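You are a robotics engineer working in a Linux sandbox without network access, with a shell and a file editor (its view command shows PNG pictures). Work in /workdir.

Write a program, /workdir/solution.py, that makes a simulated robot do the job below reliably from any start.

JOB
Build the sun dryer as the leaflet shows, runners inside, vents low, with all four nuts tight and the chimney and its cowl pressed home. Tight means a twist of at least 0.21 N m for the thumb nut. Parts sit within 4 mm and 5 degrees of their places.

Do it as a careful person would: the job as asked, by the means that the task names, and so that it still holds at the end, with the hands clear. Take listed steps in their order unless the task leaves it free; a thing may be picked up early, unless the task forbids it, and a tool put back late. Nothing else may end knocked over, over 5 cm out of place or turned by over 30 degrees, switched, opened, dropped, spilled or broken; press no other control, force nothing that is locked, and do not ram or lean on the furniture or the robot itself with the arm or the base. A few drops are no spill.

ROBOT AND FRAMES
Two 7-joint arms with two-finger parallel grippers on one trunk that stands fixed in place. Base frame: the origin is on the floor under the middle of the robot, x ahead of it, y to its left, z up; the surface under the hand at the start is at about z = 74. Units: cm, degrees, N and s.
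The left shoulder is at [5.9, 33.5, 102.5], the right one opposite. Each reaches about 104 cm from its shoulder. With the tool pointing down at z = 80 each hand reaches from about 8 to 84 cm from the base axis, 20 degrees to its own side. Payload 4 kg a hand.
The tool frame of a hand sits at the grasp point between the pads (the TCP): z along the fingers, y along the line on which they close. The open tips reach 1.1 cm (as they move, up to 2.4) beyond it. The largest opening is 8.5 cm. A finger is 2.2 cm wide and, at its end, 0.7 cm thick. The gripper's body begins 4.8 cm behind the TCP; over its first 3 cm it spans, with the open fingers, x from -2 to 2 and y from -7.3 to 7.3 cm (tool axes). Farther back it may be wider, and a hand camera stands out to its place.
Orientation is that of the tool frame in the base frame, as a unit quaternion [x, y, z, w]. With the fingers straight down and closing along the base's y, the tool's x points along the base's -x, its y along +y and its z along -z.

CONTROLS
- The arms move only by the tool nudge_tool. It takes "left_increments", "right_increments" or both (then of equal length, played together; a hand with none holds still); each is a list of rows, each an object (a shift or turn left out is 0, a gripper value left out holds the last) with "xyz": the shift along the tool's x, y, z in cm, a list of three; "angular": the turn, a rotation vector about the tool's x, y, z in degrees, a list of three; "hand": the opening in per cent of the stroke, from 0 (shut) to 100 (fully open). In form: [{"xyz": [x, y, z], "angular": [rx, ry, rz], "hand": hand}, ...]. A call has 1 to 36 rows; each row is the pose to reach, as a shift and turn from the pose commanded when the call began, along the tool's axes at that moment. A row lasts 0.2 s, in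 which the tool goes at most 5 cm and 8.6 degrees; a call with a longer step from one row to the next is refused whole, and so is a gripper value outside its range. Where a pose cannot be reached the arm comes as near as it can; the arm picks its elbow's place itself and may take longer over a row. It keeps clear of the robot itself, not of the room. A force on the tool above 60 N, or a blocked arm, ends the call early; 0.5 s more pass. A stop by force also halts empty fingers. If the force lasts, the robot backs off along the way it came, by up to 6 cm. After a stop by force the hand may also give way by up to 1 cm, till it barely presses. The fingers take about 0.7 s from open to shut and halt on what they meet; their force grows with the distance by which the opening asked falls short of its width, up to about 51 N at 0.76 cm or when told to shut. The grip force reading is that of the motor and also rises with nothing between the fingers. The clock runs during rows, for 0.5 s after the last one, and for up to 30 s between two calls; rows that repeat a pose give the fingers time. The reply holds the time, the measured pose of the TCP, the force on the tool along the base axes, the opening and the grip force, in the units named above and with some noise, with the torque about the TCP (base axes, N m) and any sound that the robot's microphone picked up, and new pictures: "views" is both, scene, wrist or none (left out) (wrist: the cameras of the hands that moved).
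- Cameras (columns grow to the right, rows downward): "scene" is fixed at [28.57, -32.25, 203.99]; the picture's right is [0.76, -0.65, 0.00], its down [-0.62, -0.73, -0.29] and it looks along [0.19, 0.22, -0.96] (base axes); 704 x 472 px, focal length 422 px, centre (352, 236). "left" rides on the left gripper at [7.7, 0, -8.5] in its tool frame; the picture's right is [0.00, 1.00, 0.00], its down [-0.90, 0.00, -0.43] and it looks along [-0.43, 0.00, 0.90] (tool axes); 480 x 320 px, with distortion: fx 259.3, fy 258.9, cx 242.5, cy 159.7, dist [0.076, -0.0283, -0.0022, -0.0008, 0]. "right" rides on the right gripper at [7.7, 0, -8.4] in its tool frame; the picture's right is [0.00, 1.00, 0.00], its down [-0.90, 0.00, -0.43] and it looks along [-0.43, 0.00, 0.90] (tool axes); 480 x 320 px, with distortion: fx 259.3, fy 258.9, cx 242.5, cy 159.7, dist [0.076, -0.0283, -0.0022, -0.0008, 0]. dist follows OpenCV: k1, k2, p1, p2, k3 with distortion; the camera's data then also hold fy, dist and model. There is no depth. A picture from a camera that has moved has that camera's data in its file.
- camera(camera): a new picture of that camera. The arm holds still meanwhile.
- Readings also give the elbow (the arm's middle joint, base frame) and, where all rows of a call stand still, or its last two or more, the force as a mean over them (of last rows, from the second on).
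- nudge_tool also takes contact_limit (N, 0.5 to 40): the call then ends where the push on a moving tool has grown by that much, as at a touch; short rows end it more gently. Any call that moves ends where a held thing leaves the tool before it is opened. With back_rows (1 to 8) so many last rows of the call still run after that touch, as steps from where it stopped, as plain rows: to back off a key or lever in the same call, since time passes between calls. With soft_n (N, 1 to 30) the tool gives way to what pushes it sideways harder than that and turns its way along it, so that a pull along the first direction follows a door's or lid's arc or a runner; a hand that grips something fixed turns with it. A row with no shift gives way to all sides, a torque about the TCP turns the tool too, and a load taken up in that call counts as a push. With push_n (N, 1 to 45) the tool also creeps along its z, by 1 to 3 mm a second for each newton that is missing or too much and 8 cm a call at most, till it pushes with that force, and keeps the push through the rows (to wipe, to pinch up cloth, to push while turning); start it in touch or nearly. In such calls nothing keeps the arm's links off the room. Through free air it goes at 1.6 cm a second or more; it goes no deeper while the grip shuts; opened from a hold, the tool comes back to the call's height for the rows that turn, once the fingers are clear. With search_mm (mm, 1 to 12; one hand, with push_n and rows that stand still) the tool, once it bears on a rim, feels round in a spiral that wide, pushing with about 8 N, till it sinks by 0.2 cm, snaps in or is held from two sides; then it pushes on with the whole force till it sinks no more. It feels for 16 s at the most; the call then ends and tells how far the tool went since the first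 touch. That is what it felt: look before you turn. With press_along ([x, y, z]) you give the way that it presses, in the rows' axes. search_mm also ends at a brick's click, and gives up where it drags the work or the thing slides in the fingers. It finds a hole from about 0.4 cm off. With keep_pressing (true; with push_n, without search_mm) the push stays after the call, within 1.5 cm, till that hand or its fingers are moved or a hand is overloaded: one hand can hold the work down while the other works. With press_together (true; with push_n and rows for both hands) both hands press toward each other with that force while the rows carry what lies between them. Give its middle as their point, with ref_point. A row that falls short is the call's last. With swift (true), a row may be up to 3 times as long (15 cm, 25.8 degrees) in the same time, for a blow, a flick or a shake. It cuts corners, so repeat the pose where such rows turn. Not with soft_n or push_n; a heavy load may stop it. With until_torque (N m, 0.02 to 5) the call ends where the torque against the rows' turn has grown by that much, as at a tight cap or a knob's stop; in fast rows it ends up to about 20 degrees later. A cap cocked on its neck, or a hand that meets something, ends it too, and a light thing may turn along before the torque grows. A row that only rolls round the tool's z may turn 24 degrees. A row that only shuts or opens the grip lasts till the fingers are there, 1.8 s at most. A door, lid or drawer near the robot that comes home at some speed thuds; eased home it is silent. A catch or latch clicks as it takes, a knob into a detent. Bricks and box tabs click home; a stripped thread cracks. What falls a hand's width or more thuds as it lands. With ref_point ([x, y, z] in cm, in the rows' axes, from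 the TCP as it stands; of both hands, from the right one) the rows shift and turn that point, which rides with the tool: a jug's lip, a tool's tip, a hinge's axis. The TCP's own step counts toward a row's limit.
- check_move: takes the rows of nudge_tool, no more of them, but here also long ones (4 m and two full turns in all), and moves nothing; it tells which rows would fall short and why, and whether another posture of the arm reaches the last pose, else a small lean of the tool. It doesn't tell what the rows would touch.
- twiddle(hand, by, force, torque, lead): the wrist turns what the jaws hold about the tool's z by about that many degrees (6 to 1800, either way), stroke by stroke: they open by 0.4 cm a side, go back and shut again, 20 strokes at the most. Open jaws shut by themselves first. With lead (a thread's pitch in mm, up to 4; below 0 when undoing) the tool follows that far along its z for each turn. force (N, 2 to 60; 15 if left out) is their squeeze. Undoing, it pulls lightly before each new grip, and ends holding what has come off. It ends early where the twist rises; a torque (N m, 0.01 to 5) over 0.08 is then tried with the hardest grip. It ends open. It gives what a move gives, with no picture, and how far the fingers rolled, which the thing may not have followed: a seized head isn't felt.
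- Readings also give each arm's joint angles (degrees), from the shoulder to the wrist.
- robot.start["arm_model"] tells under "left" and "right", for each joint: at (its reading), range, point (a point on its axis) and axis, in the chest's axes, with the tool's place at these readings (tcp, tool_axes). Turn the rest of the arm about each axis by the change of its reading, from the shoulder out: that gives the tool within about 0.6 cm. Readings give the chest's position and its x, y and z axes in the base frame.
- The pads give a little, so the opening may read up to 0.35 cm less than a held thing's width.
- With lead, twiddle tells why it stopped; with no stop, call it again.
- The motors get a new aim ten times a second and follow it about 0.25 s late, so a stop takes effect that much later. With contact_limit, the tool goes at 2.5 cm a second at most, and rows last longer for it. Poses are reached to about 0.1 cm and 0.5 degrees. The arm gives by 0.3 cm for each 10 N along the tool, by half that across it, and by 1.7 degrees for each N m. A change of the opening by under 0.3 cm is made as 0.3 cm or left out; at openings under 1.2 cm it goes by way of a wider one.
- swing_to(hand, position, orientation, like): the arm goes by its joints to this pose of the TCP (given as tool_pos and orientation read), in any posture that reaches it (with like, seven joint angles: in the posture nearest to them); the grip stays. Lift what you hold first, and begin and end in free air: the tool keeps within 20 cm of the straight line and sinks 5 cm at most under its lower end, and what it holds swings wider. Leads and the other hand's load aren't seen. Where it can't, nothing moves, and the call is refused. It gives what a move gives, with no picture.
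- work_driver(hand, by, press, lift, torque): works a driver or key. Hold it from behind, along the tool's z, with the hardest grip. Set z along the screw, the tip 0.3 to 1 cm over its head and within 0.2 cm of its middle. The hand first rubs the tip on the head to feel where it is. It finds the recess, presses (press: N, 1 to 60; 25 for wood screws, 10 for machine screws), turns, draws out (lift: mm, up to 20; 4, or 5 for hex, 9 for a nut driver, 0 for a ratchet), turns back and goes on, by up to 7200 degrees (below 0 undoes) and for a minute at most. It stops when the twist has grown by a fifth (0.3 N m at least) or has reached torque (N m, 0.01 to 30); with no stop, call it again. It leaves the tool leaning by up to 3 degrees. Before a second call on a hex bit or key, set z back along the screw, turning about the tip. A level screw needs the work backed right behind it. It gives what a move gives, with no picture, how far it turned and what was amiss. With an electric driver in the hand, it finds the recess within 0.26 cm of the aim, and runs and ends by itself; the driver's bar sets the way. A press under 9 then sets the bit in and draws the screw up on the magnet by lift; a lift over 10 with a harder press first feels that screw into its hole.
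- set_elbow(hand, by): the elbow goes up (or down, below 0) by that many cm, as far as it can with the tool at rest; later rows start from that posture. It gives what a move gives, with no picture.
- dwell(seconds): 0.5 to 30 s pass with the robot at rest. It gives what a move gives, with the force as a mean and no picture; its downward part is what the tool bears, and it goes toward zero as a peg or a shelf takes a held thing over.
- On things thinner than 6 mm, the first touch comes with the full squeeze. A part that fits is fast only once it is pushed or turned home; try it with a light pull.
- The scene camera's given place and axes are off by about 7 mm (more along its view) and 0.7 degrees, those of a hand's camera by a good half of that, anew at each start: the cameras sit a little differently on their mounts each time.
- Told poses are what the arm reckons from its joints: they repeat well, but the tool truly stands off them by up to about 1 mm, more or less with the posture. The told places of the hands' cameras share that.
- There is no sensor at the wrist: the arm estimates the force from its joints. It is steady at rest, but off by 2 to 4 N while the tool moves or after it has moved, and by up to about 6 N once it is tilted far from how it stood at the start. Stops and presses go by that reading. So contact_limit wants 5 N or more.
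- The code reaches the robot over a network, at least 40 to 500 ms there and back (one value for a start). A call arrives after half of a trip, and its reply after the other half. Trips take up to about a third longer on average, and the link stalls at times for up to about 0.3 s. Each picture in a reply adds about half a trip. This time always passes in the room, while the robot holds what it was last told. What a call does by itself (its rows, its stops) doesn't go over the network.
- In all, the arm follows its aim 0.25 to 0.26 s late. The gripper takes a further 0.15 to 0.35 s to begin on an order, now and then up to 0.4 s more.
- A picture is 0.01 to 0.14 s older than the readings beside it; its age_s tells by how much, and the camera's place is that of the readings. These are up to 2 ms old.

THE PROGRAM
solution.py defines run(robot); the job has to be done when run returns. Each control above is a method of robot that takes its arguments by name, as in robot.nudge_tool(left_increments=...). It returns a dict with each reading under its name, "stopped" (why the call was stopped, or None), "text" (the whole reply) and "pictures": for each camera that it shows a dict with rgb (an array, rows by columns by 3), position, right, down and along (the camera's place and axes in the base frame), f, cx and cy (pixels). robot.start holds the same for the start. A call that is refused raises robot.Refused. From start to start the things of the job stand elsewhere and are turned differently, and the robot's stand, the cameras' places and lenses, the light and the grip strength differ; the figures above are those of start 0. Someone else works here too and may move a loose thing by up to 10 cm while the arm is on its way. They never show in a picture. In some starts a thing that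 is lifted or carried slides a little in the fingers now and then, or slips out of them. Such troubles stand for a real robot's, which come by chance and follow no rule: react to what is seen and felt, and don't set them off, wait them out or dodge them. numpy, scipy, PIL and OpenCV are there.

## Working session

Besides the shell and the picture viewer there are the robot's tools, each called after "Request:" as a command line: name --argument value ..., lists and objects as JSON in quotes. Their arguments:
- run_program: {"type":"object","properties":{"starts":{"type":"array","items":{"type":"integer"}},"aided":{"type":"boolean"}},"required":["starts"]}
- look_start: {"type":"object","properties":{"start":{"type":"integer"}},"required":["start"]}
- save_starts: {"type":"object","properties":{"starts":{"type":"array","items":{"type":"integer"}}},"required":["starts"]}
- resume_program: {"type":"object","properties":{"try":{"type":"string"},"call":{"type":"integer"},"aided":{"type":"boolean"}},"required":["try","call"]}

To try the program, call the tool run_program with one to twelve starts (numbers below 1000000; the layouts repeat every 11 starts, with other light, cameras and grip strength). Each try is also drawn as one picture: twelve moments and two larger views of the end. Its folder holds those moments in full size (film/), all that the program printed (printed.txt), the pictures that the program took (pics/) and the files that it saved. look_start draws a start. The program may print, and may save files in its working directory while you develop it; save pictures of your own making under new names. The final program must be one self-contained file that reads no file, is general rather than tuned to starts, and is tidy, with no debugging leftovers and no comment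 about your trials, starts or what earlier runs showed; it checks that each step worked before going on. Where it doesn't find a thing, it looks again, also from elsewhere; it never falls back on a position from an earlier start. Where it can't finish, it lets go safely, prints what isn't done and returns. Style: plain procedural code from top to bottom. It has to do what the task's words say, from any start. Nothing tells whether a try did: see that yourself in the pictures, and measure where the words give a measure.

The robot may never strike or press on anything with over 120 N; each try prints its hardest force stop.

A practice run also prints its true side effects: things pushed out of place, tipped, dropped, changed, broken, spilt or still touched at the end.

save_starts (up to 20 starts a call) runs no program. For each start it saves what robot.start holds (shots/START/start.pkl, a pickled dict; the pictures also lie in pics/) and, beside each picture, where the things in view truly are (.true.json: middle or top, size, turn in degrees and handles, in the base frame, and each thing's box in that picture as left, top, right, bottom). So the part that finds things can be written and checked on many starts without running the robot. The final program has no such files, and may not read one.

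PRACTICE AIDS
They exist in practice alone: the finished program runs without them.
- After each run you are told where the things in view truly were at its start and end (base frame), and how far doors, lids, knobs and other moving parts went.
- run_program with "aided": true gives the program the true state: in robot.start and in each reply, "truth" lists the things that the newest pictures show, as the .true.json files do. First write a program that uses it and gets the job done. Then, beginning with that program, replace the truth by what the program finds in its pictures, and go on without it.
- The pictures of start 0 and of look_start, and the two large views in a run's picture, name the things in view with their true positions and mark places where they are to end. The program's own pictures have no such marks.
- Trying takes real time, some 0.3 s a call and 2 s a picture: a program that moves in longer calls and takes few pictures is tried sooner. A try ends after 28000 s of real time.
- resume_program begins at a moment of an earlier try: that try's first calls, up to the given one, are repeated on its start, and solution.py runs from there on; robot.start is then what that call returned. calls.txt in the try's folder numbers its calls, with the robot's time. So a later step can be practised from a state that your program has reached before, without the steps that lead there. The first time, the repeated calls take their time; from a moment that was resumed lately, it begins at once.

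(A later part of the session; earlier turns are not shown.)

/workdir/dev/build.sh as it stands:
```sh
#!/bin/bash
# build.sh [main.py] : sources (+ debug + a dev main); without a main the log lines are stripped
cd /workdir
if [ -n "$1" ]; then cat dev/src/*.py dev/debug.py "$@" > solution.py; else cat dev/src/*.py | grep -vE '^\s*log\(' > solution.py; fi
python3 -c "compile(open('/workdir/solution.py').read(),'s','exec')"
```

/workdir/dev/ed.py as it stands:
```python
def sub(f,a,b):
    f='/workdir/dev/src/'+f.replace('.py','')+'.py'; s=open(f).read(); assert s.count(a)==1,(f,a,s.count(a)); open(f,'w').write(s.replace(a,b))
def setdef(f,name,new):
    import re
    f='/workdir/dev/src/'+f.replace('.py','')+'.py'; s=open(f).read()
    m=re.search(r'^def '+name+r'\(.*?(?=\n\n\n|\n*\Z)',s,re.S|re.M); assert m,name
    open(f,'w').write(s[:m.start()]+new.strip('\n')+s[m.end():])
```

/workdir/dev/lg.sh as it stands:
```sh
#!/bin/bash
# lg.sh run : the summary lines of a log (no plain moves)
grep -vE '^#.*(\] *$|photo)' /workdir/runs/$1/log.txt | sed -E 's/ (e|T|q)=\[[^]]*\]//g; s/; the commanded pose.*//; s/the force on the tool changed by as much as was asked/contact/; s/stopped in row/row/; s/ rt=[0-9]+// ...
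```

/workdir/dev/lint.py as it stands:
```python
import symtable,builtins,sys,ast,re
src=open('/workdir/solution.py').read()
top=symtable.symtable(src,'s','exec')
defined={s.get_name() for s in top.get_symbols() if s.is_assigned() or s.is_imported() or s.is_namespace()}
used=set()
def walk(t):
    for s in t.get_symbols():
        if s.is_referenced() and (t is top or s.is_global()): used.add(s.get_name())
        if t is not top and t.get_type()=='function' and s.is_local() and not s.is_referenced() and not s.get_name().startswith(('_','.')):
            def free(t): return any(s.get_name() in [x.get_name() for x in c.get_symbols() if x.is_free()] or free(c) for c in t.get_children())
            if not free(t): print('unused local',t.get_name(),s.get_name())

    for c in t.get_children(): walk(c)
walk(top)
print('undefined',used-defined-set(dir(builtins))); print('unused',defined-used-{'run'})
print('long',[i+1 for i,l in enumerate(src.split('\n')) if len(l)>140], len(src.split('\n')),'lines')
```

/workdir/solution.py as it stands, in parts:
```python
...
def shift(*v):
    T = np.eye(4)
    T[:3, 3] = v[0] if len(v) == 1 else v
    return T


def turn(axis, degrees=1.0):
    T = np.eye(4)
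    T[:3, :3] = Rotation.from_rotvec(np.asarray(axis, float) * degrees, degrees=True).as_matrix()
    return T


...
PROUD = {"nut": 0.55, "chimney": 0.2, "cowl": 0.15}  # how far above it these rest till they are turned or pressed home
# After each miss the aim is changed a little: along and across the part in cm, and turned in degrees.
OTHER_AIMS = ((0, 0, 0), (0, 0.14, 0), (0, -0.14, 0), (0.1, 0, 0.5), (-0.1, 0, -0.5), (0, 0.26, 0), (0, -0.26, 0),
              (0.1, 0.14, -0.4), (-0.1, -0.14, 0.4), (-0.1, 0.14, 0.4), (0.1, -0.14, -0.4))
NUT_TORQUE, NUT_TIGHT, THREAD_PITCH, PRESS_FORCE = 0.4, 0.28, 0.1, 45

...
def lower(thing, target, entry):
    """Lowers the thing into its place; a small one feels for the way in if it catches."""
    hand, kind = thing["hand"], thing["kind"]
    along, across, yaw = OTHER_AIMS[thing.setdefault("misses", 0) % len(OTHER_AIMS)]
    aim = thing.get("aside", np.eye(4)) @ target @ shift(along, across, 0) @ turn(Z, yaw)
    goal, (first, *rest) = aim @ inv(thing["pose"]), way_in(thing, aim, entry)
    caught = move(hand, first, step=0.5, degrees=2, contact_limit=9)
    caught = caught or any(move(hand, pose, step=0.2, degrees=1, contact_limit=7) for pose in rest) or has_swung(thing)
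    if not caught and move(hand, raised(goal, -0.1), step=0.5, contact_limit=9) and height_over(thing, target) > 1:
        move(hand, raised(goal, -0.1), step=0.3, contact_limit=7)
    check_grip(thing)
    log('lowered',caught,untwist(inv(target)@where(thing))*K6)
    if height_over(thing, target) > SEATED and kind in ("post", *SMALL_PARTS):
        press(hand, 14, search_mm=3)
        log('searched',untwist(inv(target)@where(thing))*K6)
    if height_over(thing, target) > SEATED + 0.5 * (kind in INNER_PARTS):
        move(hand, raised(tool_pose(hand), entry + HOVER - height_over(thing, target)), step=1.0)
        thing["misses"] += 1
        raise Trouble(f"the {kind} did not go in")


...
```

```bash
cd /workdir; dev/lg.sh 034_start64 150 | grep -vE '^PLAN|pre-grasp|TROUBLE the .* did not go|^#' | sed -E 's/ advance\/install\/lower//; s/ host .*//' | tr '\n' ' ' | sed 's/in hand/\nin hand/g' | cut -c1-260
```

```text
in hand 2 0.94 202.0 [-0.09 0.04 0.01 -0.13 0.34 -0.02] BIAS (0, 0.2, 0) misses 0 lowered True [ 0.01 0.06 10.87 0.35 -0.03 0.21] 
in hand 2 0.93 203.0 [-0. 0.01 0.06 0.03 -2.35 -0.08] BIAS (0, 0.2, 0) misses 1 lowered True [ 0.16 0.21 10.73 0.09 -0.42 -0.15] 
in hand 2 0.93 201.0 [ 0.05 -0. -0.08 -0.07 2.37 0. ] BIAS (0, 0.2, 0) misses 2 peek 0.94 [ 0.05 0.06 0.07 -0.05 -0.23 -0.02] lowered False [-0.04 -0.13 0.05 0.19 -0.03 -0.15] placed 0.83 end wall 84.0 [ 0.02 0.08 0.01 0.23 -0.38 -0.19] 
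in hand 2 0.85 158.0 [ 0.07 0.04 -0.05 -0.03 0.12 -0.02] BIAS (0, -0.22, 0) misses 0 peek 0.78 [ 0.01 -0.06 -0.04 0.05 0.1 -0.01] lowered False [ 0.04 -0.03 0.07 0.07 0.06 0.28] placed 0.69 end wall 84.0 [-0.03 -0.1 0.08 0.49 -0.26 0.19] STEP DONE end wall CHE
in hand 2 0.90 206.0 [-0.02 0.04 0.09 0.06 -0.23 0.05] BIAS (0, 0, 0.7) misses 0 lowered True [-0.05 0.03 10.48 0.2 0.31 0.26] 
in hand 2 0.94 216.0 [ 0.06 -0.01 -0.02 -0.1 -2.63 0.05] BIAS (0, 0, 0.7) misses 1 peek 0.97 [-0.12 -0. 0.01 -0.06 4.83 0.09] lowered True [ 0.8 0.03 10.02 -0.1 -5.37 -0.19] 
in hand 2 0.92 231.0 [-0.13 -0.01 -0.06 0.17 -0.09 0.01] BIAS (0, 0, 0.7) misses 2 peek 0.95 [ 0.16 0.06 -0.02 -0.06 -4.59 0.03] lowered True [-0.71 -0.27 10.09 -0.27 5.09 -0.11] 
in hand 2 0.97 216.0 [ 0.12 -0.06 -0.02 -0.08 0.12 -0.03] BIAS (0, 0, 0.7) misses 3 lowered True [ 0.16 -0.04 11.03 0.11 0.01 0.4 ] 
in hand 2 0.89 205.0 [-0.06 0.01 -0. 0.03 -0.16 -0.16] BIAS (0, 0, 0.7) misses 4 peek 0.91 [-0.06 0. -0.01 -0.02 -0.06 0.09] lowered False [-0.03 -0.1 0.01 -0.33 0.04 -0.66] placed 0.93 vented wall 52.0 [-0. -0.03 0.11 0.15 -0.13 0.11] 
in hand 2 0.92 231.0 [-0.05 0.03 -0.05 0.15 0.25 0.11] BIAS (0, 0.18, 0) misses 0 peek 0.90 [ 0.14 -0.1 0.1 0.07 -4.15 0.02] lowered True [-0.75 0.01 9.89 -0.24 5.11 0.07] 
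in hand 2 0.93 206.0 [-0.07 0.09 -0.13 -0. -0.45 0.01] BIAS (0, 0.18, 0) misses 1 lowered True [ 0.13 0.05 11.04 -0.2 0.03 -0.36] 
in hand 2 0.91 207.0 [ 0.08 0. 0. 0.01 0.05 -0.05] BIAS (0, 0.18, 0) misses 2 peek 0.83 [ 0. -0.01 -0.02 0.01 -0.22 0.05] lowered False [ 0.07 -0.14 -0. 0.17 0.13 0.35] placed 0.93 vented wall 52.0 [-0. -0. 0.06 0.01 -0.08 0.45] STEP DONE vented wall CHECKPOIN
in hand 2 0.90 246.0 [-0.11 0.01 0. 0.06 0.11 -0.01] BIAS (0, 0.2, 0) misses 0 lowered False [-0.07 0.04 -0.05 -0.04 -0.14 0.08] placed 0.89 heat plate 96.0 [ 0.15 0.14 0.4 -1.87 0.04 0.21] STEP DONE heat plate CHECKPOINT 8 call 266 
in hand 2 0.93 402.0 [ 0.04 0.03 0.1 -0.09 -0.81 0.09] BIAS (0, -0.3, 0) misses 0 lowered True [ 0.02 -0.05 5.99 -0.59 0.17 -0.28] 
in hand 2 0.96 330.0 [-0.18 0. -0.05 -0.02 3.71 0.04] BIAS (0, -0.3, 0) misses 1 peek 0.77 [0.3 0.12 0.18 0.14 3.16 0.07] lowered True [-0.06 -0.41 5.4 -4.03 -1.17 0.06] 
in hand 2 0.96 415.0 [-0.35 -0.11 -0.19 0.17 -1.56 -0.16] BIAS (0, -0.3, 0) misses 2 peek 0.96 [-0.11 -0.02 -0.09 -0.23 5.43 0.08] lowered True [ 0.04 -0.35 5.72 -6.39 0.13 -0.27] 
in hand 2 0.98 332.0 [-0.12 0.02 0.04 -0.02 0.41 -0.04] BIAS (0, -0.3, 0) misses 3 peek 0.97 [-0.01 0.03 -0. -0.03 -0.04 -0. ] lowered False [ 0.11 0.24 -0.04 -0.13 0.04 0.94] placed 0.76 screen 178.0 [ 0.08 -0.11 -0.05 0.04 0.8 0.92] STEP DONE screen CHECKPOI
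in hand 2 0.98 314.0 [-0.07 0.03 0.1 -0.19 -0.1 -0.05] BIAS (0.3, 0, 0) misses 0 lowered True [ 0.15 -0.03 3.12 -0.1 -1.42 -0.15] 
in hand 2 0.99 373.0 [ 0.01 -0.01 -0.03 -0.04 0.05 0.12] BIAS (0.3, 0, 0) misses 1 lowered True [ 0. 0.23 3.65 0.1 -0.2 0.31] 
in hand 2 0.98 318.0 [-0. 0. 0.03 -0.11 -0.08 0.02] BIAS (0.3, 0, 0) misses 2 lowered True [ 0.05 -0.11 3.2 -0.01 -1.13 -0.13] 
in hand 2 0.97 398.0 [ 0.01 -0. -0.02 -0. -0.47 0. ] BIAS (0.3, 0, 0) misses 3 lowered True [ 0.16 0.01 3.28 -0.12 -0.81 0.44] 
in hand 2 0.94 339.0 [ 0.08 -0. 0.06 -0.2 0.08 0.01] BIAS (0.3, 0, 0) misses 4 lowered True [-0.01 0.1 3.21 0.18 -1.14 -0.92] 
in hand 2 0.92 398.0 [-0. -0. -0.07 0.16 -0.7 0.01] BIAS (0.3, 0, 0) misses 5 lowered True [-0.04 0.27 3.71 -0.04 -0.31 0.17] 
in hand 2 0.90 343.0 [0. 0. 0.01 0.01 0.22 0.01] BIAS (0.3, 0, 0) misses 6 lowered True [ 0.1 -0.23 3.41 0.04 -0.99 -0.42] 
in hand 2 0.92 396.0 [-0.05 -0. 0.01 -0.04 -0.46 -0. ] BIAS (0.3, 0, 0) misses 7 lowered True [ 0.13 0.15 3.66 -0.17 -0.24 -0.39] 
in hand 2 0.89 340.0 [ 0.05 0.01 -0. 0.03 0.14 -0. ] BIAS (0.3, 0, 0) misses 8 lowered True [-0.13 -0.11 3.66 -0.04 -0.34 0.65] 
in hand 2 0.91 398.0 [-0. 0. 0.01 0.18 -0.06 0.01] BIAS (0.3, 0, 0) misses 9 lowered True [-0.1 0.23 3.67 0.13 -0.28 0.17] 
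in hand 2 0.89 340.0 [ 0. 0. 0. -0.09 0.04 -0.01] BIAS (0.3, 0, 0) misses 10 lowered True [ 0.21 -0.06 3.29 -0.09 -0.94 -0.61] 
in hand 2 0.94 398.0 [-0.04 -0.01 -0.03 -0.04 -0.02 0.01] BIAS (0.3, 0, 0) misses 11 lowered True [ 0.05 0.07 3.42 0.14 -0.65 -0.29] ['screen', 'lid'] 
```

```bash
cd /workdir && cat > dev/e1.py <<'E'
exec(open('/workdir/dev/ed.py').read())
sub('75_placing','''# After each miss the aim is changed a little: along and across the part in cm, and turned in degrees.
OTHER_AIMS = ((0, 0, 0), (0, 0.14, 0), (0, -0.14, 0), (0.1, 0, 0.5), (-0.1, 0, -0.5), (0, 0.26, 0), (0, -0.26, 0),
              (0.1, 0.14, -0.4), (-0.1, -0.14, 0.4), (-0.1, 0.14, 0.4), (0.1, -0.14, -0.4))
''','''# After each miss the aim is changed by so many cm along and across the part; a wall is turned in place of the first.
OTHER_AIMS = ((0, 0), (0, 0.14), (0, -0.14), (0.14, 0), (-0.14, 0), (0, 0.26), (0, -0.26), (0.26, 0), (-0.26, 0),
              (0.14, 0.14), (-0.14, -0.14))
''')
sub('75_placing','''    along, across, yaw = OTHER_AIMS[thing.setdefault("misses", 0) % len(OTHER_AIMS)]
    aim = thing.get("aside", np.eye(4)) @ target @ shift(along, across, 0) @ turn(Z, yaw)
''','''    along, across = OTHER_AIMS[thing.setdefault("misses", 0) % len(OTHER_AIMS)]
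    change = shift(0, across, 0) @ (turn(Z, 3.5 * along) if "wall" in kind else shift(along, 0, 0))
    aim = thing.get("aside", np.eye(4)) @ target @ change
''')
E
python3 dev/e1.py; dev/build.sh; python3 dev/lint.py | grep -v "unused local"; wc -l solution.py; awk 'length>130' solution.py | wc -l; grep -nE 'log\(|checkpoint|inventory|open\(|pickle|truth|import ' solution.py; head -26 solution.py; grep -nE '#.*(trial|earlier|start [0-9]|runs?\b|tuned)' solution.py | head; cp solution.py dev/final_035.py
```

```text
undefined set()
unused set()
long [] 2272 lines
2271 solution.py
0
7:import collections
8:import functools
9:import itertools
11:import cv2
12:import numpy as np
13:from scipy import ndimage
14:from scipy.spatial.transform import Rotation
15:from scipy.stats import qmc
553:        tone = np.log(rgb / S["green"][shot["hand"]])
"""Builds the sun dryer with two arms.

Every part is found in the hand cameras' pictures and measured by fitting the edges of its model; it is measured
once more in the hand before it is put in, and checked in its place afterwards.
Poses are 4 x 4 matrices; units are cm, degrees and N.
"""
import collections
import functools
import itertools

import cv2
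import numpy as np
from scipy import ndimage
from scipy.spatial.transform import Rotation
from scipy.stats import qmc

HANDS = ("left", "right")
OTHER = {"left": "right", "right": "left"}
X, Y, Z = np.eye(3)
S = {}  # the robot, its last readings and what is known of the table


class Trouble(Exception):
    """A step did not go as planned; the caller looks again and retries."""
```

Request:
run_program --starts '[72,73,74,75,76,77,78,79,80,81,82]'

```text
start 72: the program ran to its end; ended at 1614 s after 434 calls; force stops 0; side effects: none; picture: runs/035_start72/film.png
truly, at the start (base frame, cm): dryer base middle [49.2, -15.4, 75.2], turned -90.0 degrees; corner post middle [33.5, -37.8, 82.4], turned -90.0 degrees; corner post middle [38.7, -37.9, 82.4], turned -90.0 degrees; corner post middle [43.9, -37.9, 82.4], turned -90.0 degrees; corner post middle [49.1, -38.0, 82.4], turned -90.0 degrees; end wall middle [66.7, -21.5, 80.3], turned 73.0 degrees; vented wall middle [73.8, -23.7, 80.3], turned -107.0 degrees; end wall middle [69.9, -22.5, 80.3], turned 73.0 degrees; vented wall middle [77.0, -24.7, 80.3], turned -107.0 degrees; heat plate middle [65.5, 31.9, 75.4], turned -94.0 degrees; drying screen middle [33.8, -58.1, 75.4], turned -94.0 degrees; drying screen middle [72.5, -54.3, 75.4], turned -57.0 degrees; glazed lid middle [39.0, 35.8, 75.9], turned 79.0 degrees; thermometer middle [37.4, 11.1, 75.7], turned -104.0 degrees; thumb nut middle [28.0, 8.2, 74.8], turned 133.0 degrees; thumb nut middle [71.0, 3.0, 74.8], turned -65.0 degrees
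truly, at the end (base frame, cm): dryer base middle [49.2, -15.4, 75.2], turned -90.0 degrees; corner post middle [40.1, -2.2, 82.2], turned -92.0 degrees; corner post middle [39.9, -28.6, 82.2], turned -2.0 degrees; end wall middle [49.1, -28.2, 81.9], turned 0.0 degrees; vented wall middle [58.4, -15.5, 81.9], turned -90.0 degrees; vented wall middle [40.0, -15.4, 81.9], turned -90.0 degrees; heat plate middle [49.3, -15.5, 77.8], turned -91.0 degrees; drying screen middle [49.3, -15.4, 82.2], turned -90.0 degrees; drying screen middle [49.3, -15.4, 85.0], turned -90.0 degrees; glazed lid middle [49.2, -15.5, 89.3], turned -90.0 degrees; thermometer middle [49.3, -7.7, 88.3], turned -104.0 degrees; thumb nut middle [58.3, -28.7, 89.4], turned 37.0 degrees; thumb nut middle [58.5, -2.3, 89.4], turned -99.0 degrees; thumb nut middle [40.1, -2.2, 89.4], turned 45.0 degrees; thumb nut middle [39.9, -28.6, 89.4], turned 70.0 degrees; chimney middle [49.2, -23.3, 91.9], turned 92.0 degrees
the fingers closed to 0.0 cm on the nut
the nut was not where it had been
The sun dryer is built.

start 73: the program ran to its end; ended at 1673 s after 450 calls; force stops 0; side effects: none; picture: runs/035_start73/film.png
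truly, at the start (base frame, cm): dryer base middle [50.4, -9.4, 75.2], turned -90.0 degrees; corner post middle [46.6, -31.2, 82.4], turned -99.0 degrees; corner post middle [51.7, -32.1, 82.4], turned -99.0 degrees; corner post middle [56.8, -32.9, 82.4], turned -99.0 degrees; corner post middle [62.0, -33.7, 82.4], turned -99.0 degrees; end wall middle [68.5, -3.5, 80.3], turned 89.0 degrees; vented wall middle [76.0, -3.6, 80.3], turned -91.0 degrees; end wall middle [71.9, -3.6, 80.3], turned 89.0 degrees; vented wall middle [79.4, -3.7, 80.3], turned -91.0 degrees; heat plate middle [67.5, 36.2, 75.4], turned -84.0 degrees; drying screen middle [36.4, -55.2, 75.4], turned -82.0 degrees; drying screen middle [72.3, -59.0, 75.4], turned -128.0 degrees; glazed lid middle [37.9, 35.9, 75.9], turned -87.0 degrees; thermometer middle [29.8, 10.5, 75.7], turned -23.0 degrees; thumb nut middle [71.4, 10.7, 74.8], turned 129.0 degrees; thumb nut middle [34.0, -6.9, 74.8], turned 28.0 degrees
truly, at the end (base frame, cm): dryer base middle [50.4, -9.4, 75.2], turned -90.0 degrees; corner post middle [41.2, 3.8, 82.2], turned -92.0 degrees; corner post middle [41.1, -22.6, 82.2], turned -2.0 degrees; corner post middle [59.5, -22.7, 82.2], turned 88.0 degrees; end wall middle [50.3, -22.2, 81.9], turned 0.0 degrees; vented wall middle [59.5, -9.5, 81.9], turned -90.0 degrees; end wall middle [50.5, 3.4, 81.9], turned 180.0 degrees; vented wall middle [41.1, -9.4, 81.9], turned -90.0 degrees; heat plate middle [50.4, -9.5, 77.8], turned -90.0 degrees; drying screen middle [50.3, -9.5, 85.0], turned -91.0 degrees; drying screen middle [50.3, -9.5, 82.2], turned -91.0 degrees; glazed lid middle [50.4, -9.5, 89.3], turned -91.0 degrees; thermometer middle [50.5, -1.7, 88.3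], turned -68.0 degrees; thumb nut middle [59.6, 3.7, 89.4], turned 81.0 degrees; thumb nut middle [41.2, 3.8, 89.4], turned 37.0 degrees; thumb nut middle [59.5, -22.7, 89.4], turned 81.0 degrees
the vented wall has to be taken in another way
the heat plate did not go in
the heat plate has turned in the fingers
the heat plate did not go in
the heat plate did not go in
the heat plate has to be taken anew
The sun dryer is built.

start 74: the program ran to its end; ended at 2020 s after 554 calls; force stops 0; side effects: none; picture: runs/035_start74/film.png
truly, at the start (base frame, cm): dryer base middle [50.9, -6.4, 75.2], turned -87.0 degrees; corner post middle [45.6, -28.5, 82.4], turned -88.0 degrees; corner post middle [50.8, -28.3, 82.4], turned -88.0 degrees; corner post middle [56.0, -28.1, 82.4], turned -88.0 degrees; corner post middle [61.2, -28.0, 82.4], turned -88.0 degrees; end wall middle [67.1, -8.0, 80.3], turned 90.0 degrees; vented wall middle [74.5, -8.1, 80.3], turned -90.0 degrees; end wall middle [70.5, -8.1, 80.3], turned 90.0 degrees; vented wall middle [77.9, -8.1, 80.3], turned -90.0 degrees; heat plate middle [63.3, 47.3, 75.4], turned 88.0 degrees; drying screen middle [36.7, -49.5, 75.4], turned -81.0 degrees; drying screen middle [64.5, -53.4, 75.4], turned -49.0 degrees; glazed lid middle [38.3, 41.3, 75.9], turned -86.0 degrees; thermometer middle [33.1, 7.1, 75.2], turned 97.0 degrees; thumb nut middle [32.5, 10.8, 74.8], turned -112.0 degrees; thumb nut middle [78.7, 17.0, 74.8], turned 74.0 degrees
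truly, at the end (base frame, cm): dryer base middle [50.9, -6.4, 75.2], turned -87.0 degrees; corner post middle [41.0, 6.3, 82.2], turned -89.0 degrees; corner post middle [42.4, -20.1, 82.2], turned 1.0 degrees; corner post middle [59.4, 7.2, 82.2], turned -178.0 degrees; end wall middle [51.5, -19.2, 81.9], turned 3.0 degrees; vented wall middle [60.1, -6.0, 81.9], turned -87.0 degrees; end wall middle [50.2, 6.3, 81.9], turned -177.0 degrees; vented wall middle [41.7, -7.0, 81.9], turned -87.0 degrees; heat plate middle [50.9, -6.5, 77.8], turned 93.0 degrees; drying screen middle [50.8, -6.5, 82.2], turned -87.0 degrees; drying screen middle [50.9, -6.4, 85.0], turned -87.0 degrees; glazed lid middle [50.9, -6.6, 89.3], turned -87.0 degrees; thermometer middle [50.5, 1.3, 88.3], turned 81.0 degrees; thumb nut middle [42.4, -20.1, 89.4], turned -15.0 degrees; thumb nut middle [41.0, 6.3, 89.4], turned -60.0 degrees; thumb nut middle [60.7, -19.1, 89.4], turned -9.0 degrees
the fingers closed to 0.0 cm on the heat plate
the heat plate was not where it had been
the heat plate has left the fingers
the left hand did not get there (stopped in row 13 (left hand): the held thing left the tool; the commanded pose is now the measured one)
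the nut was not where it had been
the nut does not sit right
the nut was not where it had been
the nut was not where it had been
The sun dryer is built.

start 75: the program ran to its end; ended at 1632 s after 428 calls; force stops 0; side effects: none; picture: runs/035_start75/film.png
truly, at the start (base frame, cm): dryer base middle [45.2, -19.5, 75.2], turned -88.0 degrees; corner post middle [35.4, -43.1, 82.4], turned -94.0 degrees; corner post middle [40.6, -43.4, 82.4], turned -94.0 degrees; corner post middle [45.8, -43.8, 82.4], turned -94.0 degrees; corner post middle [51.0, -44.2, 82.4], turned -94.0 degrees; end wall middle [63.7, -27.1, 80.3], turned 85.0 degrees; vented wall middle [71.2, -27.8, 80.3], turned -95.0 degrees; end wall middle [67.1, -27.4, 80.3], turned 85.0 degrees; vented wall middle [74.5, -28.1, 80.3], turned -95.0 degrees; heat plate middle [59.9, 23.5, 75.4], turned 105.0 degrees; drying screen middle [28.7, -64.4, 75.4], turned -95.0 degrees; drying screen middle [49.4, -73.0, 75.4], turned 95.0 degrees; glazed lid middle [32.2, 24.5, 75.9], turned -84.0 degrees; thermometer middle [26.8, -16.4, 75.2], turned 29.0 degrees; thumb nut middle [32.8, 3.3, 74.8], turned -117.0 degrees; thumb nut middle [62.0, -0.4, 74.8], turned 146.0 degrees
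truly, at the end (base frame, cm): dryer base middle [45.2, -19.5, 75.2], turned -88.0 degrees; corner post middle [54.8, -32.3, 82.2], turned 92.0 degrees; corner post middle [35.5, -6.7, 82.2], turned -88.0 degrees; corner post middle [36.5, -33.0, 82.2], turned 1.0 degrees; end wall middle [44.7, -6.7, 81.9], turned -178.0 degrees; vented wall middle [54.3, -19.0, 81.9], turned -88.0 degrees; end wall middle [45.7, -32.2, 81.9], turned 2.0 degrees; vented wall middle [36.0, -19.8, 81.9], turned -88.0 degrees; heat plate middle [45.2, -19.6, 77.8], turned 92.0 degrees; drying screen middle [45.2, -19.5, 82.2], turned -88.0 degrees; drying screen middle [45.1, -19.4, 85.0], turned 93.0 degrees; glazed lid middle [45.2, -19.4, 89.3], turned -88.0 degrees; thermometer middle [44.8, -11.6, 88.3], turned -9.0 degrees; thumb nut middle [53.8, -5.9, 89.4], turned 176.0 degrees; thumb nut middle [35.5, -6.7, 89.4], turned 132.0 degrees; thumb nut middle [54.8, -32.3, 89.4], turned -35.0 degrees
The sun dryer is built.

start 76: the program ran to its end; ended at 1756 s after 459 calls; force stops 0; side effects: none; picture: runs/035_start76/film.png
truly, at the start (base frame, cm): dryer base middle [55.6, -20.8, 75.2], turned -91.0 degrees; corner post middle [54.9, -46.4, 82.4], turned -84.0 degrees; corner post middle [60.1, -45.8, 82.4], turned -84.0 degrees; corner post middle [65.2, -45.3, 82.4], turned -84.0 degrees; corner post middle [70.4, -44.7, 82.4], turned -84.0 degrees; end wall middle [75.4, -23.0, 80.3], turned 88.0 degrees; vented wall middle [82.9, -23.2, 80.3], turned -92.0 degrees; end wall middle [78.8, -23.1, 80.3], turned 88.0 degrees; vented wall middle [86.3, -23.4, 80.3], turned -92.0 degrees; heat plate middle [73.6, 27.4, 75.4], turned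 -77.0 degrees; drying screen middle [39.3, -63.9, 75.4], turned -91.0 degrees; drying screen middle [71.8, -66.5, 75.4], turned 134.0 degrees; glazed lid middle [44.8, 29.5, 75.9], turned 83.0 degrees; thermometer middle [36.2, -22.9, 75.7], turned -74.0 degrees; thumb nut middle [35.9, 1.3, 74.8], turned 167.0 degrees; thumb nut middle [29.4, -3.1, 74.8], turned 19.0 degrees
truly, at the end (base frame, cm): dryer base middle [55.6, -20.8, 75.2], turned -91.0 degrees; corner post middle [46.2, -33.9, 82.2], turned -3.0 degrees; corner post middle [46.5, -7.5, 82.2], turned -92.0 degrees; end wall middle [55.5, -33.6, 81.9], turned 0.0 degrees; vented wall middle [46.4, -20.7, 81.9], turned -90.0 degrees; vented wall middle [64.8, -20.9, 81.9], turned -90.0 degrees; heat plate middle [55.6, -20.9, 77.8], turned -91.0 degrees; drying screen middle [55.5, -20.8, 82.2], turned -91.0 degrees; drying screen middle [55.5, -20.8, 85.0], turned -90.0 degrees; glazed lid middle [55.6, -20.8, 89.3], turned -90.0 degrees; thermometer middle [55.6, -13.0, 88.3], turned -30.0 degrees; thumb nut middle [64.6, -34.1, 89.4], turned 84.0 degrees; thumb nut middle [46.2, -33.9, 89.4], turned -60.0 degrees; thumb nut middle [64.9, -7.7, 89.4], turned 86.0 degrees; thumb nut middle [46.5, -7.5, 89.4], turned -144.0 degrees; chimney middle [55.5, -28.6, 91.9], turned -90.0 degrees
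the post did not go in
the post was not where it had been
The sun dryer is built.

start 77: the program ran to its end; ended at 1617 s after 409 calls; force stops 0; side effects: none; picture: runs/035_start77/film.png
truly, at the start (base frame, cm): dryer base middle [49.2, -9.9, 75.2], turned -85.0 degrees; corner post middle [50.0, -32.5, 82.4], turned -90.0 degrees; corner post middle [55.2, -32.5, 82.4], turned -90.0 degrees; corner post middle [60.4, -32.5, 82.4], turned -90.0 degrees; corner post middle [65.6, -32.4, 82.4], turned -90.0 degrees; end wall middle [69.3, -6.9, 80.3], turned 105.0 degrees; vented wall middle [76.4, -5.0, 80.3], turned -75.0 degrees; end wall middle [72.5, -6.0, 80.3], turned 105.0 degrees; vented wall middle [79.7, -4.1, 80.3], turned -75.0 degrees; heat plate middle [64.5, 33.8, 75.4], turned -89.0 degrees; drying screen middle [35.9, -54.5, 75.4], turned -86.0 degrees; drying screen middle [68.8, -53.5, 75.4], turned -54.0 degrees; glazed lid middle [39.4, 40.6, 75.9], turned -84.0 degrees; thermometer middle [35.2, 15.9, 75.7], turned -135.0 degrees; thumb nut middle [25.1, 11.2, 74.8], turned -129.0 degrees; thumb nut middle [46.8, 13.3, 76.0], turned 115.0 degrees
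truly, at the end (base frame, cm): dryer base middle [49.2, -9.9, 75.2], turned -85.0 degrees; corner post middle [39.0, 2.5, 82.2], turned -86.0 degrees; corner post middle [41.0, -23.7, 82.2], turned 3.0 degrees; corner post middle [59.4, -22.3, 82.2], turned 93.0 degrees; end wall middle [48.2, 2.9, 81.9], turned -175.0 degrees; vented wall middle [58.4, -9.1, 81.9], turned -85.0 degrees; end wall middle [50.2, -22.6, 81.9], turned 5.0 degrees; vented wall middle [40.0, -10.6, 81.9], turned -85.0 degrees; heat plate middle [49.3, -9.9, 77.8], turned -85.0 degrees; drying screen middle [49.1, -9.8, 82.2], turned -85.0 degrees; drying screen middle [49.3, -9.8, 85.0], turned -85.0 degrees; glazed lid middle [49.1, -9.9, 89.3], turned -85.0 degrees; thermometer middle [48.4, -2.1, 88.3], turned -175.0 degrees; thumb nut middle [59.4, -22.3, 89.4], turned 141.0 degrees; thumb nut middle [39.0, 2.5, 89.4], turned 49.0 degrees; thumb nut middle [57.3, 4.0, 89.4], turned -93.0 degrees
The sun dryer is built.

start 78: the program ran to its end; ended at 1717 s after 449 calls; force stops 0; side effects: none; picture: runs/035_start78/film.png
truly, at the start (base frame, cm): dryer base middle [51.4, -8.6, 75.2], turned -89.0 degrees; corner post middle [51.9, -29.0, 82.4], turned -90.0 degrees; corner post middle [57.1, -29.1, 82.4], turned -90.0 degrees; corner post middle [62.3, -29.1, 82.4], turned -90.0 degrees; corner post middle [67.5, -29.1, 82.4], turned -90.0 degrees; end wall middle [68.1, -8.4, 80.3], turned 90.0 degrees; vented wall middle [75.5, -8.4, 80.3], turned -90.0 degrees; end wall middle [71.5, -8.4, 80.3], turned 90.0 degrees; vented wall middle [78.9, -8.4, 80.3], turned -90.0 degrees; heat plate middle [65.3, 30.4, 75.4], turned -177.0 degrees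; drying screen middle [38.5, -50.2, 75.4], turned -86.0 degrees; drying screen middle [63.9, -53.7, 75.4], turned 110.0 degrees; glazed lid middle [38.6, 35.1, 75.9], turned -86.0 degrees; thermometer middle [32.0, -10.5, 75.7], turned -163.0 degrees; thumb nut middle [24.9, 13.3, 74.8], turned -122.0 degrees; thumb nut middle [45.6, 14.2, 74.8], turned 140.0 degrees
truly, at the end (base frame, cm): dryer base middle [51.4, -8.6, 75.2], turned -89.0 degrees; corner post middle [41.9, 4.4, 82.2], turned -91.0 degrees; corner post middle [42.5, -22.0, 82.2], turned 0.0 degrees; end wall middle [51.7, -21.4, 81.9], turned 1.0 degrees; vented wall middle [60.6, -8.5, 81.9], turned -89.0 degrees; vented wall middle [42.2, -8.8, 81.9], turned -89.0 degrees; heat plate middle [51.4, -8.7, 77.8], turned 91.0 degrees; drying screen middle [51.4, -8.6, 82.2], turned -89.0 degrees; drying screen middle [51.4, -8.6, 85.0], turned 91.0 degrees; glazed lid middle [51.4, -8.6, 89.3], turned -89.0 degrees; thermometer middle [51.2, -0.8, 88.3], turned 152.0 degrees; thumb nut middle [60.8, -21.6, 89.4], turned 130.0 degrees; thumb nut middle [41.9, 4.4, 89.4], turned 131.0 degrees; thumb nut middle [42.5, -22.0, 89.4], turned -50.0 degrees; thumb nut middle [60.3, 4.7, 89.4], turned -100.0 degrees; chimney middle [51.6, -16.4, 91.9], turned 137.0 degrees
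the lid did not go in
the fingers closed to 0.0 cm on the nut
the nut was not where it had been
The sun dryer is built.

start 79: the program ran to its end; ended at 1774 s after 476 calls; force stops 0; side effects: none; picture: runs/035_start79/film.png
truly, at the start (base frame, cm): dryer base middle [50.0, -15.0, 75.2], turned -90.0 degrees; corner post middle [45.1, -36.3, 82.4], turned -99.0 degrees; corner post middle [50.2, -37.1, 82.4], turned -99.0 degrees; corner post middle [55.3, -37.9, 82.4], turned -99.0 degrees; corner post middle [60.5, -38.8, 82.4], turned -99.0 degrees; end wall middle [67.4, -24.2, 80.3], turned 95.0 degrees; vented wall middle [74.8, -23.5, 80.3], turned -85.0 degrees; end wall middle [70.8, -23.9, 80.3], turned 95.0 degrees; vented wall middle [78.2, -23.2, 80.3], turned -85.0 degrees; heat plate middle [66.6, 34.8, 75.4], turned -116.0 degrees; drying screen middle [33.6, -66.8, 75.4], turned 96.0 degrees; drying screen middle [63.4, -62.1, 75.4], turned 15.0 degrees; glazed lid middle [38.3, 36.6, 75.9], turned -98.0 degrees; thermometer middle [27.6, -21.2, 75.7], turned -5.0 degrees; thumb nut middle [41.9, 13.9, 74.8], turned -74.0 degrees; thumb nut middle [76.2, 2.4, 74.8], turned 134.0 degrees
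truly, at the end (base frame, cm): dryer base middle [50.0, -15.0, 75.2], turned -90.0 degrees; corner post middle [40.8, -1.8, 82.2], turned -91.0 degrees; corner post middle [59.1, -28.2, 82.2], turned 89.0 degrees; corner post middle [40.7, -28.2, 82.2], turned -2.0 degrees; vented wall middle [59.1, -15.0, 81.9], turned -90.0 degrees; end wall middle [49.9, -27.8, 81.9], turned 0.0 degrees; vented wall middle [40.8, -15.0, 81.9], turned -90.0 degrees; heat plate middle [50.1, -15.1, 77.8], turned -90.0 degrees; drying screen middle [50.0, -14.9, 85.0], turned 90.0 degrees; drying screen middle [50.0, -15.0, 82.2], turned 89.0 degrees; glazed lid middle [49.9, -15.0, 89.3], turned -90.0 degrees; thermometer middle [49.9, -7.2, 88.3], turned 36.0 degrees; thumb nut middle [59.2, -1.8, 89.4], turned -145.0 degrees; thumb nut middle [59.1, -28.2, 89.4], turned 70.0 degrees; thumb nut middle [40.8, -1.8, 89.4], turned 30.0 degrees; thumb nut middle [40.7, -28.2, 89.4], turned -117.0 degrees
the post has left the fingers
the end wall did not go in
the end wall did not go in
the end wall did not go in
the vented wall did not go in
the vented wall did not go in
The sun dryer is built.

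start 80: the program ran to its end; ended at 1710 s after 439 calls; force stops 0; side effects: none; picture: runs/035_start80/film.png
truly, at the start (base frame, cm): dryer base middle [49.8, -14.1, 75.2], turned -96.0 degrees; corner post middle [40.8, -38.2, 82.4], turned -86.0 degrees; corner post middle [46.0, -37.8, 82.4], turned -86.0 degrees; corner post middle [51.2, -37.4, 82.4], turned -86.0 degrees; corner post middle [56.4, -37.1, 82.4], turned -86.0 degrees; end wall middle [69.5, -26.5, 80.3], turned 119.0 degrees; vented wall middle [76.1, -22.9, 80.3], turned -61.0 degrees; end wall middle [72.5, -24.8, 80.3], turned 119.0 degrees; vented wall middle [79.0, -21.2, 80.3], turned -61.0 degrees; heat plate middle [63.9, 28.6, 75.4], turned 104.0 degrees; drying screen middle [37.8, -57.7, 75.4], turned -91.0 degrees; drying screen middle [69.2, -59.0, 75.4], turned -69.0 degrees; glazed lid middle [36.3, 35.9, 75.9], turned 79.0 degrees; thermometer middle [28.5, -27.1, 75.7], turned 120.0 degrees; thumb nut middle [34.3, 5.7, 74.8], turned -89.0 degrees; thumb nut middle [68.2, -3.1, 74.8], turned -39.0 degrees
truly, at the end (base frame, cm): dryer base middle [49.8, -14.1, 75.2], turned -96.0 degrees; corner post middle [57.5, -28.2, 82.2], turned 82.0 degrees; corner post middle [39.2, -26.3, 82.2], turned -8.0 degrees; corner post middle [42.0, 0.0, 82.2], turned -98.0 degrees; end wall middle [51.1, -1.4, 81.9], turned 174.0 degrees; vented wall middle [58.9, -15.1, 81.9], turned -96.0 degrees; end wall middle [48.4, -26.9, 81.9], turned -6.0 degrees; vented wall middle [40.6, -13.1, 81.9], turned -96.0 degrees; heat plate middle [49.8, -14.1, 77.8], turned 84.0 degrees; drying screen middle [49.7, -14.1, 85.0], turned -96.0 degrees; drying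 screen middle [49.7, -14.0, 82.2], turned -95.0 degrees; glazed lid middle [49.7, -14.0, 89.3], turned -96.0 degrees; thermometer middle [50.5, -6.2, 88.3], turned 159.0 degrees; thumb nut middle [60.3, -1.9, 89.4], turned -104.0 degrees; thumb nut middle [57.5, -28.2, 89.4], turned -107.0 degrees; thumb nut middle [39.2, -26.3, 89.4], turned -104.0 degrees
the fingers met something on their way to the screen
the screen was not where it had been
the nut has to be taken in another way
The sun dryer is built.

start 81: the program ran to its end; ended at 1926 s after 480 calls; force stops 0; side effects: none; picture: runs/035_start81/film.png
truly, at the start (base frame, cm): dryer base middle [50.0, -15.0, 75.2], turned -90.0 degrees; corner post middle [39.0, -35.5, 82.4], turned -94.0 degrees; corner post middle [44.1, -35.8, 82.4], turned -94.0 degrees; corner post middle [49.3, -36.2, 82.4], turned -94.0 degrees; corner post middle [54.5, -36.5, 82.4], turned -94.0 degrees; end wall middle [67.4, -15.2, 80.3], turned 72.0 degrees; vented wall middle [74.4, -17.6, 80.3], turned -108.0 degrees; end wall middle [70.6, -16.3, 80.3], turned 72.0 degrees; vented wall middle [77.7, -18.6, 80.3], turned -108.0 degrees; heat plate middle [67.5, 25.8, 75.4], turned 79.0 degrees; drying screen middle [38.2, -66.1, 75.4], turned -86.0 degrees; drying screen middle [69.2, -56.6, 75.4], turned -51.0 degrees; glazed lid middle [43.7, 29.4, 75.9], turned 91.0 degrees; thermometer middle [26.2, 2.8, 75.7], turned 93.0 degrees; thumb nut middle [68.2, 1.9, 74.8], turned -29.0 degrees; thumb nut middle [25.2, 14.5, 74.8], turned 93.0 degrees
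truly, at the end (base frame, cm): dryer base middle [50.0, -15.0, 75.2], turned -90.0 degrees; corner post middle [59.2, -28.2, 82.2], turned 88.0 degrees; corner post middle [40.8, -1.8, 82.2], turned -92.0 degrees; corner post middle [59.2, -1.8, 82.2], turned 178.0 degrees; corner post middle [40.8, -28.1, 82.2], turned -1.0 degrees; end wall middle [50.0, -27.8, 81.9], turned 0.0 degrees; vented wall middle [59.2, -15.0, 81.9], turned -90.0 degrees; end wall middle [50.0, -2.2, 81.9], turned -180.0 degrees; vented wall middle [40.8, -14.9, 81.9], turned -90.0 degrees; heat plate middle [50.0, -15.1, 77.8], turned 90.0 degrees; drying screen middle [50.0, -15.1, 85.0], turned -90.0 degrees; drying screen middle [50.1, -15.0, 82.2], turned -90.0 degrees; glazed lid middle [50.1, -14.9, 89.3], turned -90.0 degrees; thermometer middle [50.1, -7.1, 88.3], turned 137.0 degrees; thumb nut middle [40.8, -1.8, 89.4], turned -113.0 degrees; thumb nut middle [59.2, -28.2, 89.4], turned -5.0 degrees
the post has to be taken in another way
the fingers met something on their way to the screen
the screen was not where it had been
The sun dryer is built.

start 82: the program ran to its end; ended at 1615 s after 436 calls; force stops 0; side effects: none; picture: runs/035_start82/film.png
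truly, at the start (base frame, cm): dryer base middle [55.0, -13.4, 75.2], turned -91.0 degrees; corner post middle [58.8, -38.3, 82.4], turned -86.0 degrees; corner post middle [64.0, -37.9, 82.4], turned -86.0 degrees; corner post middle [69.2, -37.5, 82.4], turned -86.0 degrees; corner post middle [74.4, -37.1, 82.4], turned -86.0 degrees; end wall middle [70.5, -15.0, 80.3], turned 94.0 degrees; vented wall middle [77.9, -14.5, 80.3], turned -86.0 degrees; end wall middle [73.9, -14.8, 80.3], turned 94.0 degrees; vented wall middle [81.3, -14.3, 80.3], turned -86.0 degrees; heat plate middle [70.9, 30.9, 75.4], turned 155.0 degrees; drying screen middle [44.5, -60.2, 75.4], turned 83.0 degrees; drying screen middle [72.8, -56.5, 75.4], turned 154.0 degrees; glazed lid middle [43.0, 31.7, 75.9], turned -90.0 degrees; thermometer middle [36.6, -14.7, 75.7], turned 96.0 degrees; thumb nut middle [54.5, 9.7, 76.0], turned -165.0 degrees; thumb nut middle [76.2, 12.3, 74.8], turned 175.0 degrees
truly, at the end (base frame, cm): dryer base middle [55.0, -13.4, 75.2], turned -91.0 degrees; corner post middle [46.0, -0.1, 82.2], turned -93.0 degrees; corner post middle [45.6, -26.5, 82.2], turned -3.0 degrees; corner post middle [64.4, -0.4, 82.2], turned 177.0 degrees; corner post middle [64.0, -26.8, 82.2], turned 88.0 degrees; end wall middle [54.8, -26.2, 81.9], turned -1.0 degrees; vented wall middle [45.8, -13.3, 81.9], turned -91.0 degrees; vented wall middle [64.2, -13.6, 81.9], turned -91.0 degrees; heat plate middle [55.1, -13.5, 77.8], turned 89.0 degrees; drying screen middle [55.0, -13.6, 82.2], turned 89.0 degrees; drying screen middle [55.0, -13.5, 85.0], turned -91.0 degrees; glazed lid middle [55.0, -13.5, 89.3], turned -91.0 degrees; thermometer middle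 [36.6, -14.7, 75.7], turned 96.0 degrees; thumb nut middle [46.0, -0.1, 89.4], turned 174.0 degrees; thumb nut middle [45.6, -26.5, 89.4], turned 125.0 degrees; thumb nut middle [64.4, -0.4, 89.4], turned -109.0 degrees
the vented wall did not go in
the right hand did not get there (stopped in row 13 (right hand): the held thing left the tool; the commanded pose is now the measured one)
the chimney did not snap in
the chimney did not snap in
the chimney did not snap in
the chimney did not snap in
the chimney did not snap in
the chimney did not snap in
the chimney did not snap in
the chimney did not snap in
the chimney did not snap in
the chimney did not snap in
the chimney did not snap in
Not built in: chimney, thermometer, cowl
```

```bash
cd /workdir; ls runs/035_start82 runs/035_start82/film | head -30; ls runs/035_start82/pics | tail -12; tail -75 runs/035_start82/calls.txt | cut -c1-170
```

```text
runs/035_start82:
calls.txt
film
film.png
pics
printed.txt
solution.py

runs/035_start82/film:
00_0s.png
01_44s.png
02_100s.png
03_148s.png
04_195s.png
05_286s.png
06_358s.png
07_497s.png
08_672s.png
09_1127s.png
10_1368s.png
11_1615s.png
416_left.json
416_left.png
419_right.json
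419_right.png
434_right.json
434_right.png
440_right.json
440_right.png
443_left.json
443_left.png
449_right.json
449_right.png
362 1282.1 s camera
363 1283.8 s nudge_tool
364 1285.4 s nudge_tool
365 1286.2 s nudge_tool
366 1287.4 s nudge_tool
367 1289.6 s nudge_tool
368 1289.7 s camera
369 1295.7 s nudge_tool
370 1299.7 s nudge_tool
371 1299.8 s camera
372 1302.1 s nudge_tool
373 1368.3 s twiddle
374 1428.3 s twiddle
375 1485.2 s twiddle
376 1486.3 s dwell
377 1487.5 s nudge_tool
378 1488.9 s nudge_tool
379 1490.1 s nudge_tool
380 1491.5 s nudge_tool
381 1495.8 s nudge_tool
382 1500.8 s swing_to
383 1503.9 s nudge_tool
384 1504.0 s camera
385 1505.3 s nudge_tool
386 1507.5 s nudge_tool
387 1510.2 s nudge_tool
388 1511.5 s nudge_tool
389 1518.5 s nudge_tool
390 1518.5 s camera
391 1524.5 s nudge_tool
392 1526.3 s nudge_tool
393 1526.5 s camera
394 1528.9 s nudge_tool
395 1530.9 s nudge_tool
396 1531.6 s nudge_tool
397 1533.0 s nudge_tool
398 1534.2 s nudge_tool
399 1534.3 s camera
400 1539.4 s nudge_tool
401 1542.5 s nudge_tool
402 1546.1 s nudge_tool
403 1549.7 s nudge_tool
404 1550.7 s nudge_tool
405 1552.1 s nudge_tool
406 1555.7 s nudge_tool
407 1556.7 s nudge_tool
408 1558.0 s nudge_tool
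409 1561.6 s nudge_tool
410 1562.6 s nudge_tool
411 1564.0 s nudge_tool
412 1567.6 s nudge_tool
413 1568.6 s nudge_tool
414 1569.8 s nudge_tool
415 1573.4 s nudge_tool
416 1574.4 s nudge_tool
417 1575.6 s nudge_tool
418 1579.2 s nudge_tool
419 1580.2 s nudge_tool
420 1581.7 s nudge_tool
421 1585.3 s nudge_tool
422 1586.3 s nudge_tool
423 1587.7 s nudge_tool
424 1591.2 s nudge_tool
425 1592.2 s nudge_tool
426 1593.6 s nudge_tool
427 1597.2 s nudge_tool
428 1598.2 s nudge_tool
429 1599.4 s nudge_tool
430 1603.0 s nudge_tool
431 1604.0 s nudge_tool
432 1605.4 s nudge_tool
433 1609.0 s nudge_tool
434 1610.1 s nudge_tool
435 1611.7 s nudge_tool
436 1614.5 s nudge_tool
```

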